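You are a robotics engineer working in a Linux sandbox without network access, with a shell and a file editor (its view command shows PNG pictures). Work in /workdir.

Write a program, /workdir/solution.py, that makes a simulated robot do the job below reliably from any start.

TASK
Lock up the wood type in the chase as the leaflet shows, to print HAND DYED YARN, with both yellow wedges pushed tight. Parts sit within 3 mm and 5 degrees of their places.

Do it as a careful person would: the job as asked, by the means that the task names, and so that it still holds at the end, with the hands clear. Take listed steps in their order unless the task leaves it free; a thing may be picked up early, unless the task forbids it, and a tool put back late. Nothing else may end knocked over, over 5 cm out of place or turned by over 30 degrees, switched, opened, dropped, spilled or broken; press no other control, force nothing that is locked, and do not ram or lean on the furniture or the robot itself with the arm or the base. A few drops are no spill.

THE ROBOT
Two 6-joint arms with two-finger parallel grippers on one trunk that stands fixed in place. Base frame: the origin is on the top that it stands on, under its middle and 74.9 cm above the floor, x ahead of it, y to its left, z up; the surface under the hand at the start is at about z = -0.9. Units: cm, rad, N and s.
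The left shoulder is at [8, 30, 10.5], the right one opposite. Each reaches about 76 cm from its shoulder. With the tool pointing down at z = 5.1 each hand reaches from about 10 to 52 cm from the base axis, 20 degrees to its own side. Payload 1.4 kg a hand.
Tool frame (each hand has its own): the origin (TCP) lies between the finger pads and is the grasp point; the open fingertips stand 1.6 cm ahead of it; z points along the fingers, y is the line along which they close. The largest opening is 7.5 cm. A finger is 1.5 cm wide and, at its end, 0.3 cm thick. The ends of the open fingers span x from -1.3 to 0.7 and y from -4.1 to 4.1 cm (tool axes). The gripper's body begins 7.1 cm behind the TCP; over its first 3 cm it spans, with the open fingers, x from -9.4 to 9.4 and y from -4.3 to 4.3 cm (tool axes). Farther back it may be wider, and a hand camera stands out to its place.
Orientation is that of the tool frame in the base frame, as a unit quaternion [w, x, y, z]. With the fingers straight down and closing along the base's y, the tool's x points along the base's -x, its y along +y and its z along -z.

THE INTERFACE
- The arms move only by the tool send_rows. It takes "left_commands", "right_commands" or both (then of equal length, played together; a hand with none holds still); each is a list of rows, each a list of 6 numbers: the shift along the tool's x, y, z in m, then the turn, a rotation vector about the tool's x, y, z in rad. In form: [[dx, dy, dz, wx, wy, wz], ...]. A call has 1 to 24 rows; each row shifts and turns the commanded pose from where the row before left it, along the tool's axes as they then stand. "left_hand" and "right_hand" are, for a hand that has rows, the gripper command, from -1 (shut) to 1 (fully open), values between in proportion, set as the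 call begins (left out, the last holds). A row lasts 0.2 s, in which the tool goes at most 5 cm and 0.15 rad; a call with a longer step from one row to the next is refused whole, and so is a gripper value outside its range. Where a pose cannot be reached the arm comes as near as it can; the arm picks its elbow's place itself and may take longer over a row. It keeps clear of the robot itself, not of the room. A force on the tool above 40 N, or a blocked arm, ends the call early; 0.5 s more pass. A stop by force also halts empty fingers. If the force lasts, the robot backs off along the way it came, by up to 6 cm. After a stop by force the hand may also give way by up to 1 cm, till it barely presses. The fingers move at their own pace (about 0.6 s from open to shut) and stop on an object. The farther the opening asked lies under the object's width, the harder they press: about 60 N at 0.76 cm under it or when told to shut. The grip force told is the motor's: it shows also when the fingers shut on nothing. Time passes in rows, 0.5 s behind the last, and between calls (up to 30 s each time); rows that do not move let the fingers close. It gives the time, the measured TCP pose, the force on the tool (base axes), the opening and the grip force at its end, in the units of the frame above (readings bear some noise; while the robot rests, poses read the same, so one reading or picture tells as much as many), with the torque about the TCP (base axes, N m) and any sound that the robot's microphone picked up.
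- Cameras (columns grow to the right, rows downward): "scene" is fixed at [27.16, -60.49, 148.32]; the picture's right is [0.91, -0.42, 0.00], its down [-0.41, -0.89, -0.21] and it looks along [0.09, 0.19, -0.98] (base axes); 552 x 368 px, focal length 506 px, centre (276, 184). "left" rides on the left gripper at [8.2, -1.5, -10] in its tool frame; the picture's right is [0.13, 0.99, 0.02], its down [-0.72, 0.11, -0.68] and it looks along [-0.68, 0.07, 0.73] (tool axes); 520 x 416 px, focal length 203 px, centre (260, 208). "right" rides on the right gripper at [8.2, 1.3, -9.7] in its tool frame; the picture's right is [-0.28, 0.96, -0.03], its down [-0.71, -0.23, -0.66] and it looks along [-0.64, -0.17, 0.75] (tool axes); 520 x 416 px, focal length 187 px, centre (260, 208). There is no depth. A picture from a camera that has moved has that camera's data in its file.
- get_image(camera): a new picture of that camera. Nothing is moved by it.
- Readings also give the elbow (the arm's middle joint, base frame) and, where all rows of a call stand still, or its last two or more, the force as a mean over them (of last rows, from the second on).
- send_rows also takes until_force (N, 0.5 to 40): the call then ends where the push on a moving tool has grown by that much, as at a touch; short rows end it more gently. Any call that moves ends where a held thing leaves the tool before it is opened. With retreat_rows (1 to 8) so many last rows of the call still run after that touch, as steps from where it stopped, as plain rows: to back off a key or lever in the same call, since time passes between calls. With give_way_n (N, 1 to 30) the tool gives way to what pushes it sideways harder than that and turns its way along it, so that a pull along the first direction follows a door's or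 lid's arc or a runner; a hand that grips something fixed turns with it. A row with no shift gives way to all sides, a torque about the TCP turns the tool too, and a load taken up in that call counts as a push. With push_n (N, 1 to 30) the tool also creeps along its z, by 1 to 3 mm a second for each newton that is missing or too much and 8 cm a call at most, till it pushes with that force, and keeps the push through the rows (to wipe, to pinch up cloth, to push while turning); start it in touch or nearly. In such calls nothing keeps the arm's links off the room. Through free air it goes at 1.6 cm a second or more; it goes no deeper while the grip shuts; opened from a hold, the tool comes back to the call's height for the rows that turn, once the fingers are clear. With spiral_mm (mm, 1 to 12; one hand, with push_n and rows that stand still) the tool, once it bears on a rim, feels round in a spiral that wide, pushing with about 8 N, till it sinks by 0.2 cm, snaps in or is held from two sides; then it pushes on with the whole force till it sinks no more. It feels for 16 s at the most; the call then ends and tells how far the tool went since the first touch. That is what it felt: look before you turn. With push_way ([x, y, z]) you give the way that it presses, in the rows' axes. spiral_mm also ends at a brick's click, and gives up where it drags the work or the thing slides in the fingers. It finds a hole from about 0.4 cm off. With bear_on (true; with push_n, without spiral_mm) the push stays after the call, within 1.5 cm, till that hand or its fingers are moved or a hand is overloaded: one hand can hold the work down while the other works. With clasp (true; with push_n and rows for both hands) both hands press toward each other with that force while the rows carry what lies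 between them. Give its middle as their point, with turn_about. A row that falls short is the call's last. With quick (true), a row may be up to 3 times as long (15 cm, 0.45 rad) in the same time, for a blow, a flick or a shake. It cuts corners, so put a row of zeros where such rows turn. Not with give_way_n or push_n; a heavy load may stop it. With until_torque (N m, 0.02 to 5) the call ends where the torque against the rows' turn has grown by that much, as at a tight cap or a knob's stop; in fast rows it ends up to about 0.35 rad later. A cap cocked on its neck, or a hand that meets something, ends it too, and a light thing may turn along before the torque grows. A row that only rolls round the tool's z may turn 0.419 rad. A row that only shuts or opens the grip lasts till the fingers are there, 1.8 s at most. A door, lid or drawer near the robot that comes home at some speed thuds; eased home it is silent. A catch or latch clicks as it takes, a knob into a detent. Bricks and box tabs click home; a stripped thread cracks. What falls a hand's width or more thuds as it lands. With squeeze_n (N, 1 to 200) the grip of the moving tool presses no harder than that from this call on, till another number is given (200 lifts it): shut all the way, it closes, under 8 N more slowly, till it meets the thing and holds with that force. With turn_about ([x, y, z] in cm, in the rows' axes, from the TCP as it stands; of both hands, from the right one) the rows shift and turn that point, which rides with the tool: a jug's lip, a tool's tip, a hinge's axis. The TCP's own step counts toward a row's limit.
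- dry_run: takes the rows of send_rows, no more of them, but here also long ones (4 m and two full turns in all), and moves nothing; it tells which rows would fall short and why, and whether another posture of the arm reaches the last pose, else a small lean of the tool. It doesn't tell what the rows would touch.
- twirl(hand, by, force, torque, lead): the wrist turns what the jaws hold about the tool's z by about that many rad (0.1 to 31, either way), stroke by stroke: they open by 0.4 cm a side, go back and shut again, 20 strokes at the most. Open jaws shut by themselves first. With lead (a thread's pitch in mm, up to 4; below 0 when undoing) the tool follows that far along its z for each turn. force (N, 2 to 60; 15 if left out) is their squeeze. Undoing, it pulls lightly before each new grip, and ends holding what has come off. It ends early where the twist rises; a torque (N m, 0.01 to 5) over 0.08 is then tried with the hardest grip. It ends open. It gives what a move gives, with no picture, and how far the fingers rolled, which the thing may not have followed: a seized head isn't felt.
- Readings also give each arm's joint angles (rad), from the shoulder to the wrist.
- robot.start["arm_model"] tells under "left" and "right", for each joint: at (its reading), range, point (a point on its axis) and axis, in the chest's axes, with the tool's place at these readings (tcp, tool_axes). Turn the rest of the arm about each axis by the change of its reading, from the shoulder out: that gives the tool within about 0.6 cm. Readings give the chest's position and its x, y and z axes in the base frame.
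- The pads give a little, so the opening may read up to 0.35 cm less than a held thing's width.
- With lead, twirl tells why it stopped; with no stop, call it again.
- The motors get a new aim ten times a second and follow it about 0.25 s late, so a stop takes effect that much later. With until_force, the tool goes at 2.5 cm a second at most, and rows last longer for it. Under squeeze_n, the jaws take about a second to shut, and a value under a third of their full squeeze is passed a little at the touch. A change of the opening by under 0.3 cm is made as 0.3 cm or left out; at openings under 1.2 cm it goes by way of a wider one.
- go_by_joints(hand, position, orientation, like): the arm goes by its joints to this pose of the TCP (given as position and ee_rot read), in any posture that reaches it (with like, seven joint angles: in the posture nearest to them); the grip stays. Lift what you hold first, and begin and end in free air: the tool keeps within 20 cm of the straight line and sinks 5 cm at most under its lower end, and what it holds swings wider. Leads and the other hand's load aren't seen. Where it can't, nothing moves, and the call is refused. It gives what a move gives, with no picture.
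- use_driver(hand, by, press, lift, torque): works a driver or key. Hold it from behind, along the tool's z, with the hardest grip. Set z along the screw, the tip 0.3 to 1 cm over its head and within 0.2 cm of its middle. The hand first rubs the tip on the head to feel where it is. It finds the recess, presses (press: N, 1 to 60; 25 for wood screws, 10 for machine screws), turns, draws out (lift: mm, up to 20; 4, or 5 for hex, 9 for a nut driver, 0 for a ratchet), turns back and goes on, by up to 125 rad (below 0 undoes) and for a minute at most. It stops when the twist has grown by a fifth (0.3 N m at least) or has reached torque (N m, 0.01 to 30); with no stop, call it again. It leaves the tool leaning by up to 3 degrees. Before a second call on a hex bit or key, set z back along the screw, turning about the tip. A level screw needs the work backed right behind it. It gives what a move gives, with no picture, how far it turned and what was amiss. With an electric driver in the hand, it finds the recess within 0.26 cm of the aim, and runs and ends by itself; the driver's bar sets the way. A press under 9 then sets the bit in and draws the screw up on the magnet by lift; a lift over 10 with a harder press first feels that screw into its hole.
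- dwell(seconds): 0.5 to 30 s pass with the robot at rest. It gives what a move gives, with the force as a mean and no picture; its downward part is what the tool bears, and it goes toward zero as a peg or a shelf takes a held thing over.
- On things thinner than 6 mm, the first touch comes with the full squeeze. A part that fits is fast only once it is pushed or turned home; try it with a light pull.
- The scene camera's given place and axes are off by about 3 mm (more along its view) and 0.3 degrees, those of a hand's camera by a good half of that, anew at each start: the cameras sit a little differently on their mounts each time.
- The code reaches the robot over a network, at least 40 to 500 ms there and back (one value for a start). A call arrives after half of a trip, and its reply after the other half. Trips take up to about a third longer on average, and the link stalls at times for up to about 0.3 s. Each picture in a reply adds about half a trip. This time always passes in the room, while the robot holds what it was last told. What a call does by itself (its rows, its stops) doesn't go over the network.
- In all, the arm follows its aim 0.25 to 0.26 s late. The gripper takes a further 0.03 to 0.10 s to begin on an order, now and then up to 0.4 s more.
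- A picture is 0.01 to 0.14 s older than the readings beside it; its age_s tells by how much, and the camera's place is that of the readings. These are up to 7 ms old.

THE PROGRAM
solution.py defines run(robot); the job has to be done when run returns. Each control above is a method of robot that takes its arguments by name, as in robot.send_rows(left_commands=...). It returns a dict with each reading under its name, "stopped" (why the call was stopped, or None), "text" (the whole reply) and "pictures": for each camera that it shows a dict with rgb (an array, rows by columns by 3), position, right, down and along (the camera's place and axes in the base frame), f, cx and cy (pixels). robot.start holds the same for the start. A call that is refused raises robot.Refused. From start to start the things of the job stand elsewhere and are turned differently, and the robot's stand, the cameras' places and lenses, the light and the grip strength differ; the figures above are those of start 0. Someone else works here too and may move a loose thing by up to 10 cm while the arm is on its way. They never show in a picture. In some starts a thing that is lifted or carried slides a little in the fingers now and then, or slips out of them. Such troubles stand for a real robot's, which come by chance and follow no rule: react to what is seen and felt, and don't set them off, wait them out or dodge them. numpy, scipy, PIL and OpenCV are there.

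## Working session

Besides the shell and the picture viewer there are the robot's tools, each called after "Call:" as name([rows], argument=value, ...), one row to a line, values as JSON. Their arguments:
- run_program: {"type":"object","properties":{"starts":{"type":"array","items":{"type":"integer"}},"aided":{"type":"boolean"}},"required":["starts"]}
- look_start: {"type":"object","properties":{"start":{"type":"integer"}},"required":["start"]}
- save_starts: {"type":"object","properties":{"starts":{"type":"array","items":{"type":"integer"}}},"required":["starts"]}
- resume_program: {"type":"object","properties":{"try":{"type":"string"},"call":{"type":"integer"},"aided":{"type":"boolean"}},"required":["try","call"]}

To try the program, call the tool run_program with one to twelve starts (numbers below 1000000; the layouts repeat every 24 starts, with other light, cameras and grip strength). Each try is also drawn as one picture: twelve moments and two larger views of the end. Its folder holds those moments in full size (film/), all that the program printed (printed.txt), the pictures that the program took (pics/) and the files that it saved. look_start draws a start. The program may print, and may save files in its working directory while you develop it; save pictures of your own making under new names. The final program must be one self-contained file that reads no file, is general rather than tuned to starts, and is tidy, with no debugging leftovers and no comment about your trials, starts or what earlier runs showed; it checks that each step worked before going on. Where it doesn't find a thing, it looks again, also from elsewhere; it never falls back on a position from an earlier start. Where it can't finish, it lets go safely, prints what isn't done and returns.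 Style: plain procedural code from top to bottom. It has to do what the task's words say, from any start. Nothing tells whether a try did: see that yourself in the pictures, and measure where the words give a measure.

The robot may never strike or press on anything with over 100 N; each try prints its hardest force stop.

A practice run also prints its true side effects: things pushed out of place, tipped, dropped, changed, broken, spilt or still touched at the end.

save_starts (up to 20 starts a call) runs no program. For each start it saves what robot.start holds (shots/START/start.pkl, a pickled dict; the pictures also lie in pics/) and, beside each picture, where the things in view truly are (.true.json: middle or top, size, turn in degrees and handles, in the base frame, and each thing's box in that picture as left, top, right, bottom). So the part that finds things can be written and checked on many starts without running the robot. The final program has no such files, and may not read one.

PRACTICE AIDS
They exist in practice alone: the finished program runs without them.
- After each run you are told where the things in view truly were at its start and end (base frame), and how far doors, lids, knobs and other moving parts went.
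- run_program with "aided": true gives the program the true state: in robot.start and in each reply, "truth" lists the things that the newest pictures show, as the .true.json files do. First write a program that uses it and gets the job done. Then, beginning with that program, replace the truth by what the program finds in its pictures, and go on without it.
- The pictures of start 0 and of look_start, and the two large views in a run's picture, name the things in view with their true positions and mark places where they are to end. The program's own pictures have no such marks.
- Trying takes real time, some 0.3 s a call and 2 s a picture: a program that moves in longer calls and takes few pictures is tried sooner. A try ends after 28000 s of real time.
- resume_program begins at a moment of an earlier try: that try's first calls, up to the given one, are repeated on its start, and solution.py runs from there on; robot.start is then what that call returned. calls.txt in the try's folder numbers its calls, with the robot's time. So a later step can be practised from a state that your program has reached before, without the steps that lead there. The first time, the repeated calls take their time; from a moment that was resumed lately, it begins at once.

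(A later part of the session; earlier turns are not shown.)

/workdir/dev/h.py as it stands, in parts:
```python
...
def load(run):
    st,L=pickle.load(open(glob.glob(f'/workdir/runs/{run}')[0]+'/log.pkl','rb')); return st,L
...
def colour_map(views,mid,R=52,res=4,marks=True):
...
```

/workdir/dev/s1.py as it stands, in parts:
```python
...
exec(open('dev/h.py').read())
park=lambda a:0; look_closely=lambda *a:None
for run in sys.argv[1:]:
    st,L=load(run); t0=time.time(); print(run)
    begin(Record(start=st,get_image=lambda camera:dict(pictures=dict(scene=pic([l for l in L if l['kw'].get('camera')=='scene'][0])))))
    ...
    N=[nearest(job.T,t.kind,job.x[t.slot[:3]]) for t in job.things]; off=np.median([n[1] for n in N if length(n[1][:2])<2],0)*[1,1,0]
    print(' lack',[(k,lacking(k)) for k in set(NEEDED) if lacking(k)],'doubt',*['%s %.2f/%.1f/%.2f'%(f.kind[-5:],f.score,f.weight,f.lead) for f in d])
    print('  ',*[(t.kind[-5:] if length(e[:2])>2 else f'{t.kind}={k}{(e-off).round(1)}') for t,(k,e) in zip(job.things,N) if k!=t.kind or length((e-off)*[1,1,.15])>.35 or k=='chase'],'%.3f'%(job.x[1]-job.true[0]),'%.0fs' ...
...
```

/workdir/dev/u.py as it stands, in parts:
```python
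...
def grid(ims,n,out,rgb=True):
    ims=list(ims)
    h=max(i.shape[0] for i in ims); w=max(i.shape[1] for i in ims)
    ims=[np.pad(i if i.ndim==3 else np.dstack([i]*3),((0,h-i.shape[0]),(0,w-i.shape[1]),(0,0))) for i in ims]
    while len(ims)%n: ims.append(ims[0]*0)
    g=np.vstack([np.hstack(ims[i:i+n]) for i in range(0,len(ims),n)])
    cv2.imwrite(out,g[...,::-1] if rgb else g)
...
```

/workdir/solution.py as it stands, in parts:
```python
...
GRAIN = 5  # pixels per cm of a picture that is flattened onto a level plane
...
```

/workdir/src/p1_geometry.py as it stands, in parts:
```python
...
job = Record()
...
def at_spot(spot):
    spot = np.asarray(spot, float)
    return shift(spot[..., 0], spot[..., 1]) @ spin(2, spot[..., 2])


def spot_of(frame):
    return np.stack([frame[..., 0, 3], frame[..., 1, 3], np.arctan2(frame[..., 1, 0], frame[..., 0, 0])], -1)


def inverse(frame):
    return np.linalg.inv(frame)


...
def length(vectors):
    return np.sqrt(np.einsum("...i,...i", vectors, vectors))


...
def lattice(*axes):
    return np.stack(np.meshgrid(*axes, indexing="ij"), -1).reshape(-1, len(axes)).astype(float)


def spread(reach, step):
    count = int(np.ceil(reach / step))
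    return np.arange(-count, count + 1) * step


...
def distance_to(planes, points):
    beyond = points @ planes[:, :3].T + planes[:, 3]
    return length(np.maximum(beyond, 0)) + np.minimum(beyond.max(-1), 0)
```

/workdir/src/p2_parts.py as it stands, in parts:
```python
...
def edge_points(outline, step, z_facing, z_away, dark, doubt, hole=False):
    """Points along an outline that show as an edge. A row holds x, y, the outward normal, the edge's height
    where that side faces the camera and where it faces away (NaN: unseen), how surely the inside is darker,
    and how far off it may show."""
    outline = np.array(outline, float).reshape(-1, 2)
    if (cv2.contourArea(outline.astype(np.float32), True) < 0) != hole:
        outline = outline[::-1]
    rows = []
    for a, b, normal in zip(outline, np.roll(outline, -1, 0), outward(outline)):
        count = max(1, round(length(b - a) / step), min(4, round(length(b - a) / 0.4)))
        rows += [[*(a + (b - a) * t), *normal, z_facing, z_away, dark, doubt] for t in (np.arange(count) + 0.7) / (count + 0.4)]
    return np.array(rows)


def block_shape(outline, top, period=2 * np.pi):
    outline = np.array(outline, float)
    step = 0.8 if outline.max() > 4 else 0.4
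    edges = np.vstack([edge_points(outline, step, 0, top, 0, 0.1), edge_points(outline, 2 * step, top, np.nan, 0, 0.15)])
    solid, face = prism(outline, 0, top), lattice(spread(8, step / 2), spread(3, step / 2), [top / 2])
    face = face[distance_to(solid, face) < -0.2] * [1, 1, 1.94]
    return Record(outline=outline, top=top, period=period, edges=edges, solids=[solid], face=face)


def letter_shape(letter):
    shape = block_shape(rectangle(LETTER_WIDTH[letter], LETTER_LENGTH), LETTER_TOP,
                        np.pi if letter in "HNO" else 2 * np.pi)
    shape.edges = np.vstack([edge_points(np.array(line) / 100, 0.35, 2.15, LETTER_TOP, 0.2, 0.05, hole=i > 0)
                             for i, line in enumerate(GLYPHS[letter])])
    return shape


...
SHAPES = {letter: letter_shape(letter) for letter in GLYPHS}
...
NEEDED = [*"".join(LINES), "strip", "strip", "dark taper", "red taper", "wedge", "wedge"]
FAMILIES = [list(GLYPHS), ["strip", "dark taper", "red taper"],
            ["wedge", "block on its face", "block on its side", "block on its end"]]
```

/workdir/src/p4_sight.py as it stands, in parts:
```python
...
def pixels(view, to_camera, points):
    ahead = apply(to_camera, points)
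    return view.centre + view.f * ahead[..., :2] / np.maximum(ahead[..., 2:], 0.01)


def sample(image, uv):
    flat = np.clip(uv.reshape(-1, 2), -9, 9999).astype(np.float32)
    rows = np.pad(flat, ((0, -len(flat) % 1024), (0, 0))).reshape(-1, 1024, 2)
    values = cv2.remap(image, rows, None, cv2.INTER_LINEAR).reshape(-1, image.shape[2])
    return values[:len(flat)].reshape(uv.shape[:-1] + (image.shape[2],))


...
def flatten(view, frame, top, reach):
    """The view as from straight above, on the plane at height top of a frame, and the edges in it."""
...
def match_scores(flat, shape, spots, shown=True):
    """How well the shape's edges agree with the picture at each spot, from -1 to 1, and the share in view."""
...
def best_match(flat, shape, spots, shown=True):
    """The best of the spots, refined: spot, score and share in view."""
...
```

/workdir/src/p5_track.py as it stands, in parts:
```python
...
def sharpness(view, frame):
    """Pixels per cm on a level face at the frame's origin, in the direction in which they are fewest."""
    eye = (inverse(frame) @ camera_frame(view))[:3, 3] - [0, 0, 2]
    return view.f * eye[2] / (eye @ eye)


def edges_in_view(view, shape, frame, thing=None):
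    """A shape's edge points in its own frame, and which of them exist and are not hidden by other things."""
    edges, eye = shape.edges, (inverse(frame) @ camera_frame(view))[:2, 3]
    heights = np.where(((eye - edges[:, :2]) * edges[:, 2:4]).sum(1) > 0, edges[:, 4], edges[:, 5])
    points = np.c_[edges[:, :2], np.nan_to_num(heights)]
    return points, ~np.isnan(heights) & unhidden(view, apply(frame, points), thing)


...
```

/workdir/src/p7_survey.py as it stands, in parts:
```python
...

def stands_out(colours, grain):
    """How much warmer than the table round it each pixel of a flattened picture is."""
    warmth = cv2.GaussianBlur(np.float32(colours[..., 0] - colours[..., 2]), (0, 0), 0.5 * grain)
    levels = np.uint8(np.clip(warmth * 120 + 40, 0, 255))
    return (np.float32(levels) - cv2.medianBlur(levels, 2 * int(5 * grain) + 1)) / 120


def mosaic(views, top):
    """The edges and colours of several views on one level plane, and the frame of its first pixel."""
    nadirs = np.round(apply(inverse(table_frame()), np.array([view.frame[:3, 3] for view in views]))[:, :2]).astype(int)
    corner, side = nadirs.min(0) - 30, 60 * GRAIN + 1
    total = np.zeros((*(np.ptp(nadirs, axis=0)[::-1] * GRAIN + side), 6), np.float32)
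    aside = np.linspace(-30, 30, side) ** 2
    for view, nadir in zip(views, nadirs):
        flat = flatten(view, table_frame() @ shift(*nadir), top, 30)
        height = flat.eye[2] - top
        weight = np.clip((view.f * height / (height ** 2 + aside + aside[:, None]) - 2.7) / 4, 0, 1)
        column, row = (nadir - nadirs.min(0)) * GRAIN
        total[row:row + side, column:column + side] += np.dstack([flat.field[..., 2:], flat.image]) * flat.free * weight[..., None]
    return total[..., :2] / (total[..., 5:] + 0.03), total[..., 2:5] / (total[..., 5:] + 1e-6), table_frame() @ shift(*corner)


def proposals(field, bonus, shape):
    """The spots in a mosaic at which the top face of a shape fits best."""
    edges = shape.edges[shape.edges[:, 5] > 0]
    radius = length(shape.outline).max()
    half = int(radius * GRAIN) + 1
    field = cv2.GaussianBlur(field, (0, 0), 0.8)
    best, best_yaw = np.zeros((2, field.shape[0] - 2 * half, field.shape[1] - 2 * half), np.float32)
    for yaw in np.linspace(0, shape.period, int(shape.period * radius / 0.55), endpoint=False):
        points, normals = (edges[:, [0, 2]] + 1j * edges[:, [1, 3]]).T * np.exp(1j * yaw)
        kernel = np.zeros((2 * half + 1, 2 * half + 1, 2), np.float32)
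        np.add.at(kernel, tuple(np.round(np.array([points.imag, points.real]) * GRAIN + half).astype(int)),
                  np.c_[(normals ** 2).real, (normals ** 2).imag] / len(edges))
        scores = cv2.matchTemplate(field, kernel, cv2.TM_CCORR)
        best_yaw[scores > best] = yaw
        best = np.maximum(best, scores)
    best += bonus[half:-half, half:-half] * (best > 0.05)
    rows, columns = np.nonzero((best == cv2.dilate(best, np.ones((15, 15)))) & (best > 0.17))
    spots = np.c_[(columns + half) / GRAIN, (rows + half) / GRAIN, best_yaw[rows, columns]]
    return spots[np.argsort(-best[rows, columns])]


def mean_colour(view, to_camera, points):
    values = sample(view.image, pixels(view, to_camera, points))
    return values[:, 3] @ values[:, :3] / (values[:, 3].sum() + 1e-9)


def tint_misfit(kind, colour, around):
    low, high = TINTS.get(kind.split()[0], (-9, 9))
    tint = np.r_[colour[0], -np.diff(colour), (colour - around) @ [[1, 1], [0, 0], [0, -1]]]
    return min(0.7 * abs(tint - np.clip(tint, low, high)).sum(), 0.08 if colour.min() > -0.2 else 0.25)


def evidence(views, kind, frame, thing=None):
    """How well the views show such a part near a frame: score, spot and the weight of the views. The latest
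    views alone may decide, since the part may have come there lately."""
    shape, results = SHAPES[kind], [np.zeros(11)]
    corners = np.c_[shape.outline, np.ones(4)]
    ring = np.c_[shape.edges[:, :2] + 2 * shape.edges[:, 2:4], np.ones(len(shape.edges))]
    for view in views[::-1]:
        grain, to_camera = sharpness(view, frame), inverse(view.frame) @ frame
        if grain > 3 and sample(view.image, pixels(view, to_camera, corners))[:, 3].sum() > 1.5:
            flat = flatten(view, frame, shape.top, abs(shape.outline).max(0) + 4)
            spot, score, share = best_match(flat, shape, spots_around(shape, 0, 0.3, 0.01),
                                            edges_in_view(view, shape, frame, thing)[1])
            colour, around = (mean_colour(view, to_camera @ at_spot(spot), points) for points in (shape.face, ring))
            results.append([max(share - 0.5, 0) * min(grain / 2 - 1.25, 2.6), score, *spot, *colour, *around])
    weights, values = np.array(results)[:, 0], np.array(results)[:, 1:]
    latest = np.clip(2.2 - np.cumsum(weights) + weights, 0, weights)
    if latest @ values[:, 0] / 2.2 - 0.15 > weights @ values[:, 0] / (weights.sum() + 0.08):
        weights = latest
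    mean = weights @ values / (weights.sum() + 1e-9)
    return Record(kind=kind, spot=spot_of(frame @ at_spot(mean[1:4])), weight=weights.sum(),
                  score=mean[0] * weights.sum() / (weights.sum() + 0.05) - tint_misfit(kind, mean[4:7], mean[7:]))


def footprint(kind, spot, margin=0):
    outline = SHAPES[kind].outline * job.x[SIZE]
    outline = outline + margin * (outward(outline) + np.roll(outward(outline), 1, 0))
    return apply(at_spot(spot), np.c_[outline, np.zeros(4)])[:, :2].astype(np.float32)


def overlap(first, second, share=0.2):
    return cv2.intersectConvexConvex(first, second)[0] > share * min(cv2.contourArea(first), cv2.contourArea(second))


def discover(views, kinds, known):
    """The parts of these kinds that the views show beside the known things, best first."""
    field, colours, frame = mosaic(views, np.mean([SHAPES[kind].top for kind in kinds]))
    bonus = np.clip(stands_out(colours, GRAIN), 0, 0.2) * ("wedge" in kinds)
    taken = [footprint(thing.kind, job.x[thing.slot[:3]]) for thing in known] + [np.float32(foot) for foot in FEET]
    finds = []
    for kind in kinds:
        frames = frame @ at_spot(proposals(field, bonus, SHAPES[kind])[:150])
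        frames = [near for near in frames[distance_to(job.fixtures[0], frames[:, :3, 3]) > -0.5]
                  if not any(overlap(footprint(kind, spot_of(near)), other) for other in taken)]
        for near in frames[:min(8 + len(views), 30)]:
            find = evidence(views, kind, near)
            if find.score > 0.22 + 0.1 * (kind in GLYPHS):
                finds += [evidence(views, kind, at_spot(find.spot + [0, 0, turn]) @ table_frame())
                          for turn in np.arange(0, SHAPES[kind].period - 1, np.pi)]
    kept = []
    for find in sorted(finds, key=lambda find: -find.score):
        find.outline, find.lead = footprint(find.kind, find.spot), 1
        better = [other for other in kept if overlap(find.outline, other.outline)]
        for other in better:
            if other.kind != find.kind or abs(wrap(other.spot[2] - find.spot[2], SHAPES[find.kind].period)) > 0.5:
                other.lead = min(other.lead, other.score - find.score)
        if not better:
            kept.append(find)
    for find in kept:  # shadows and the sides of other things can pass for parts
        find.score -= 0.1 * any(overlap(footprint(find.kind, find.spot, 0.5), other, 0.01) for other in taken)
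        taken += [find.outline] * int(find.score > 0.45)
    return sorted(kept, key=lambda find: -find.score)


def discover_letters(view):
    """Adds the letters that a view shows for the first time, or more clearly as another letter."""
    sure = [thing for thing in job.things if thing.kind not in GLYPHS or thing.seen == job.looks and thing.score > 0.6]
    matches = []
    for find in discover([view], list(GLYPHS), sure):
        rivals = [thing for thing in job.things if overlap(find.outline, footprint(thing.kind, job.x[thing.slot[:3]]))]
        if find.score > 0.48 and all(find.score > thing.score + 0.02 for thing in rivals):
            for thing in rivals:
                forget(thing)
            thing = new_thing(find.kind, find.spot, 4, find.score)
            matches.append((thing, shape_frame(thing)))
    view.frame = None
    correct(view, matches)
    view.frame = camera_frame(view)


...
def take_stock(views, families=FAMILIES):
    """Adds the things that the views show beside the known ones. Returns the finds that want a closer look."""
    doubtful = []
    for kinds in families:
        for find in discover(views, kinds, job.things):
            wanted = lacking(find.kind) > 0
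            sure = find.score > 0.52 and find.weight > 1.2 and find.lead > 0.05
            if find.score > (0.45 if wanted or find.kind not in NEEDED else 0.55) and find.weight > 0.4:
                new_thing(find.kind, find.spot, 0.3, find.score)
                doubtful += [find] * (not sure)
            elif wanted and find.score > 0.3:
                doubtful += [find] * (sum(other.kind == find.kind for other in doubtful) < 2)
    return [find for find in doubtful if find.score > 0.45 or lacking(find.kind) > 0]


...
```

```bash
cd /workdir && python - <<'E'
p='/workdir/src/p2_parts.py'; s=open(p).read()
s=s.replace('letter in "HNO"','letter in "HNOS"')
open(p,'w').write(s)
p='/workdir/src/p7_survey.py'; s=open(p).read()
a=s.index("def proposals("); b=s.index("def mean_colour(")
s=s[:a]+'''def proposals(field, bonus, shapes):
    """The spots in a mosaic at which the top face of one of the shapes fits, best first."""
    radius = max(length(shape.outline).max() for shape in shapes)
    half = int(radius * GRAIN) + 1
    field = cv2.GaussianBlur(field, (0, 0), 0.8)
    best, best_yaw = np.zeros((2, field.shape[0] - 2 * half, field.shape[1] - 2 * half), np.float32)
    for shape in shapes:
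        edges = shape.edges[shape.edges[:, 5] > 0]
        for yaw in np.linspace(0, shape.period, int(shape.period * radius / 0.55), endpoint=False):
            points, normals = (edges[:, [0, 2]] + 1j * edges[:, [1, 3]]).T * np.exp(1j * yaw)
            kernel = np.zeros((2 * half + 1, 2 * half + 1, 2), np.float32)
            np.add.at(kernel, tuple(np.round(np.array([points.imag, points.real]) * GRAIN + half).astype(int)),
                      np.c_[(normals ** 2).real, (normals ** 2).imag] / len(edges))
            scores = cv2.matchTemplate(field, kernel, cv2.TM_CCORR)
            best_yaw[scores > best] = yaw
            best = np.maximum(best, scores)
    best += bonus[half:-half, half:-half] * (best > 0.05)
    rows, columns = np.nonzero((best == cv2.dilate(best, np.ones((21, 21)))) & (best > 0.14))
    spots = np.c_[(columns + half) / GRAIN, (rows + half) / GRAIN, best_yaw[rows, columns]]
    return spots[np.argsort(-best[rows, columns])]


'''+s[b:]
a=s.index("def evidence("); b=s.index("def footprint(")
s=s[:a]+'''def close_ups(views, frame, shape):
    """The views that show the surroundings of a frame, flattened, latest first."""
    flats = []
    for view in views[::-1]:
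        grain = sharpness(view, frame)
        if grain > 3 and sample(view.image, pixels(view, inverse(view.frame) @ frame, shape.face))[:, 3].mean() > 0.45:
            flat = flatten(view, frame, shape.top, abs(shape.outline).max(0) + 5)
            flat.view, flat.weight = view, min(grain / 4 - 0.6, 1.3)
            flats.append(flat)
    return flats[:3] + sorted(flats[3:], key=lambda flat: -flat.weight)[:4]


def evidence(flats, kind, spot):
    """How well the close-ups show a part near a spot. The latest alone may decide, as it may be new there."""
    shape, frame, results = SHAPES[kind], flats[0].frame, []
    ring = np.c_[shape.edges[:, :2] + 2 * shape.edges[:, 2:4], np.ones(len(shape.edges))]
    for flat in flats:
        found, score, share = best_match(flat, shape, spot[None], edges_in_view(flat.view, shape, frame @ at_spot(spot))[1])
        to_camera = inverse(flat.view.frame) @ frame @ at_spot(found)
        results.append([max(2 * share - 0.9, 0) * flat.weight, score, *found,
                        *mean_colour(flat.view, to_camera, shape.face), *mean_colour(flat.view, to_camera, ring)])
    weights, values = np.array(results)[:, 0] + 1e-9, np.array(results)[:, 1:]
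    latest = np.clip(2.2 - np.cumsum(weights) + weights, 0, weights)
    if latest @ values[:, 0] / 2.2 - 0.15 > weights @ values[:, 0] / weights.sum():
        weights = latest
    mean = weights @ values / weights.sum()
    return Record(kind=kind, spot=spot_of(frame @ at_spot(mean[1:4])), weight=weights.sum(),
                  score=mean[0] * weights.sum() / (weights.sum() + 0.05) - tint_misfit(kind, mean[4:7], mean[7:]))


def identify(flats, kinds):
    """Which of the kinds the close-ups show best, and by how much it leads the next kind or way round."""
    guesses = []
    for kind in kinds:
        shape = SHAPES[kind]
        radius = length(shape.outline).max()
        for turn in np.arange(0, shape.period - 1, np.pi if radius > 4 else np.pi / 2):
            spots = lattice(spread(0.24 * radius, 0.33), spread(0.6, 0.33), turn + spread(0.9 / radius, 0.46 / radius))
            total = sum(flat.weight * np.multiply(*match_scores(flat, shape, spots)) for flat in flats)
            guesses.append((total.max(), kind, spots[total.argmax()]))
    guesses.sort(key=lambda guess: -guess[0])
    best, second, *_ = sorted((evidence(flats, kind, spot) for _, kind, spot in guesses[:4]), key=lambda find: -find.score)
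    best.lead, best.outline = best.score - second.score, footprint(best.kind, best.spot)
    return best


'''+s[b:]
a=s.index("    finds = []\n    for kind in kinds:\n        frames"); b=s.index("def discover_letters(")
s=s[:a]+'''    frames = frame @ at_spot(proposals(field, bonus, [SHAPES[kind] for kind in kinds])[:300])
    frames = [near for near in frames[distance_to(job.fixtures[0], frames[:, :3, 3]) > -0.5]
              if not any(overlap(footprint(kinds[0], spot_of(near)), other) for other in taken)]
    finds = [identify(flats, kinds) for near in frames[:min(8 + 2 * len(views), 45)]
             if (flats := close_ups(views, near, SHAPES[kinds[0]]))]
    kept = []
    for find in sorted(finds, key=lambda find: -find.score):
        if not any(overlap(find.outline, other) for other in taken):
            # the shadow or the side of another thing can pass for a part
            find.score -= 0.1 * any(overlap(footprint(find.kind, find.spot, 0.5), other, 0.01) for other in taken)
            taken += [find.outline] * int(find.score > 0.4)
            kept.append(find)
    return sorted(kept, key=lambda find: -find.score)


'''+s[b:]
s=s.replace("sure = find.score > 0.52 and find.weight > 1.2 and find.lead > 0.05","sure = find.score > 0.52 and find.weight > 1.2 and find.lead > 0.04")
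open(p,'w').write(s)
E
sed -i "s/^park=lambda a:0;/note=park=lambda *a:0;/; s/; print(run)$/; print(run[4:],end='')/" dev/s1.py; sed -i 's/length((e-off)\*\[1,1,.15\])>.35 or k==.chase./length((e-off)*[1,1,.15])>.6/; s/for f in d\])/for f in d],end="\\n")/' dev/s1.py
cat > dev/s1.sh <<'E'
python dev/s1.py 014_start0 014_start2 016_start{28,29,33,38} >/tmp/o1 2>&1 & python dev/s1.py 014_start7 015_start12 016_start{43,44,46,47} > /tmp/o2 2>&1; wait; cat /tmp/o1 /tmp/o2 | sed 's/\b0\././g; s/  */ /g'
E
bash dev/s1.sh
```

```text
start0 lack [] doubt D .47/2.4/.04
 S wedge wedge s end -.002 70s
start2 lack [('Y', 1)] doubt Y .37/4.3/.15 Y .33/3.7/.01
 O taper wedge wedge side -.014 68s
start28 lack [] doubt D .76/.7/.10
 Y=Y[ .1 .7 -.3] S strip=strip[-.5 -.6 -.7] wedge .002 65s
start29 lack [] doubt side .46/.5/.08
 S wedge wedge side side -.001 68s
start33 lack [] doubt side .47/3.9/.01 side .47/5.3/.04
 taper wedge wedge side side .002 66s
start38 lack [] doubt A .51/.5/.04
 O taper wedge wedge side -.020 63s
start7 lack [('wedge', 1)] doubt D .76/1.2/.10 S .48/5.6/.11 strip .65/1.1/.22
 O S .001 70s
start12 lack [('red taper', 1)] doubt N .62/.7/.07 taper .33/.5/.16
 O S strip=strip[-.9 .7 .1] wedge wedge -.001 65s
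start43 lack [('wedge', 1)] doubt wedge .36/2.1/.07
 taper strip=strip[ 1.2 .7 -.4] wedge -.003 65s
start44 lack [] doubt strip .64/.8/.26
 taper wedge wedge s end .003 65s
start46 lack [('wedge', 1)] doubt O .63/1.8/.03
 O S taper wedge -.005 65s
start47 lack [] doubt S .49/3.0/.10
 S wedge wedge s end -.000 65s
```

```bash
cd /workdir && cat > /tmp/a.py <<'E'
exec(open('dev/h.py').read())
vars(job).update(vars(pickle.load(open(glob.glob(f'/tmp/j_*start43.pkl')[0],'rb')))); m=job.x[job.chase.slot[:2]]
grid([colour_map(job.views,m,R=45,res=7)],1,'v/a.png')
field,colours,frame=mosaic(job.views,2.08); P=frame@at_spot(proposals(field,0*field[...,0],[SHAPES['wedge']])[:25])
for p in P:
    fl=close_ups(job.views,p,SHAPES['wedge'])
    if fl and not any(length(p[:2,3]-job.x[t.slot[:2]])<3 for t in job.things):
        f=identify(fl,FAMILIES[2]); f.score>.3 and print(f.kind,f.spot,f.spot[:2]-m,f.score,f.weight)
E
python /tmp/a.py
```

```text
wedge [39.71 22.1   0.28] [ 9.72 30.61] 0.504939532257271 4.789649781836626
wedge [39.39  0.94 -1.38] [9.4  9.45] 0.35715069243856 2.1719465778018323
block on its face [ 36.39 -22.27  -1.43] [  6.39 -13.76] 0.40886123948423825 2.696604593315183
wedge [ 33.98 -36.31   0.  ] [  3.99 -27.8 ] 0.4368047159952565 4.064097022117806
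wedge [27.02 25.01  3.03] [-2.98 33.52] 0.35907291921493856 2.0950071977236844
wedge [ 24.65 -36.67   0.11] [ -5.34 -28.16] 0.4515214313530885 4.182013474315673
```

View /workdir/v/a.png

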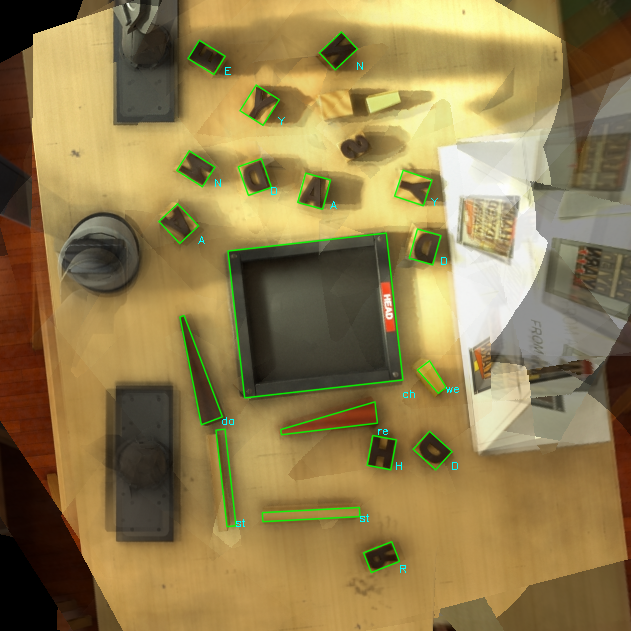

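```bash
cd /workdir && python - <<'E'
p='/workdir/src/p7_survey.py'; s=open(p).read()
a=s.index("def stands_out("); b=s.index("def mosaic(")
s=s[:a]+s[b:]
s=s.replace('''    bonus = np.clip(stands_out(colours, GRAIN), 0, 0.2) * ("wedge" in kinds)
''','''    warmth = cv2.GaussianBlur(colours[..., 1] - colours[..., 2], (0, 0), 0.6 * GRAIN)
    bonus = np.clip(cv2.morphologyEx(warmth, cv2.MORPH_TOPHAT, np.ones((6 * GRAIN, 6 * GRAIN))) - 0.04, 0, 0.13) * ("wedge" in kinds)
''').replace("0.08 if colour.min() > -0.2 else 0.25","0.08 if colour[1] > -0.1 else 0.25")
s=s.replace("find.score > (0.45 if wanted or find.kind not in NEEDED else 0.55) and","find.score > (0.45 if wanted else 0.55 if find.kind in NEEDED else 0.42) and").replace("doubtful += [find] * (not sure)","doubtful += [find] * (not sure and find.kind in NEEDED + [\"O\"])")
open(p,'w').write(s)
p='/workdir/src/p2_parts.py'; s=open(p).read()
s=s.replace("count = max(1, round(length(b - a) / step), min(4, round(length(b - a) / 0.4)))","count = max(round(length(b - a) / step), 1 if dark else 4)")
s=s.replace("step = 0.8 if outline.max() > 4 else 0.4","step = 1.0 if outline.max() > 4 else 0.4")
open(p,'w').write(s)
E
bash dev/s1.sh
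```

```text
start0 lack [] doubt D .47/2.4/.04
 S wedge wedge s end -.001 68s
start2 lack [('Y', 1)] doubt Y .37/4.3/.15 Y .33/3.7/.01
 O strip=strip[ .3 .6 -.8] taper wedge wedge side -.014 65s
start28 lack [] doubt D .76/.7/.10
 Y=Y[ .1 .7 -.3] S strip=strip[-.5 -.6 -.7] wedge .002 59s
start29 lack [] doubt
 S wedge wedge side -.001 62s
start33 lack [] doubt
 taper wedge wedge side side .002 62s
start38 lack [] doubt A .51/.5/.04
 O taper wedge wedge side -.019 61s
start7 lack [('wedge', 1)] doubt D .76/1.2/.10 strip .63/1.1/.20
 O S .001 67s
start12 lack [('red taper', 1)] doubt N .62/.7/.07 strip .52/3.6/.17 strip .52/2.7/.11 taper .33/.5/.15
 O S wedge wedge -.001 65s
start43 lack [] doubt
 S taper strip=strip[ 1.2 .7 -.4] wedge wedge -.003 60s
start44 lack [] doubt strip .61/.8/.26
 taper wedge wedge s end .003 60s
start46 lack [('wedge', 1)] doubt O .63/1.8/.03 wedge .30/1.5/.11
 O S taper wedge -.004 63s
start47 lack [] doubt
 S wedge wedge s end .000 61s
```

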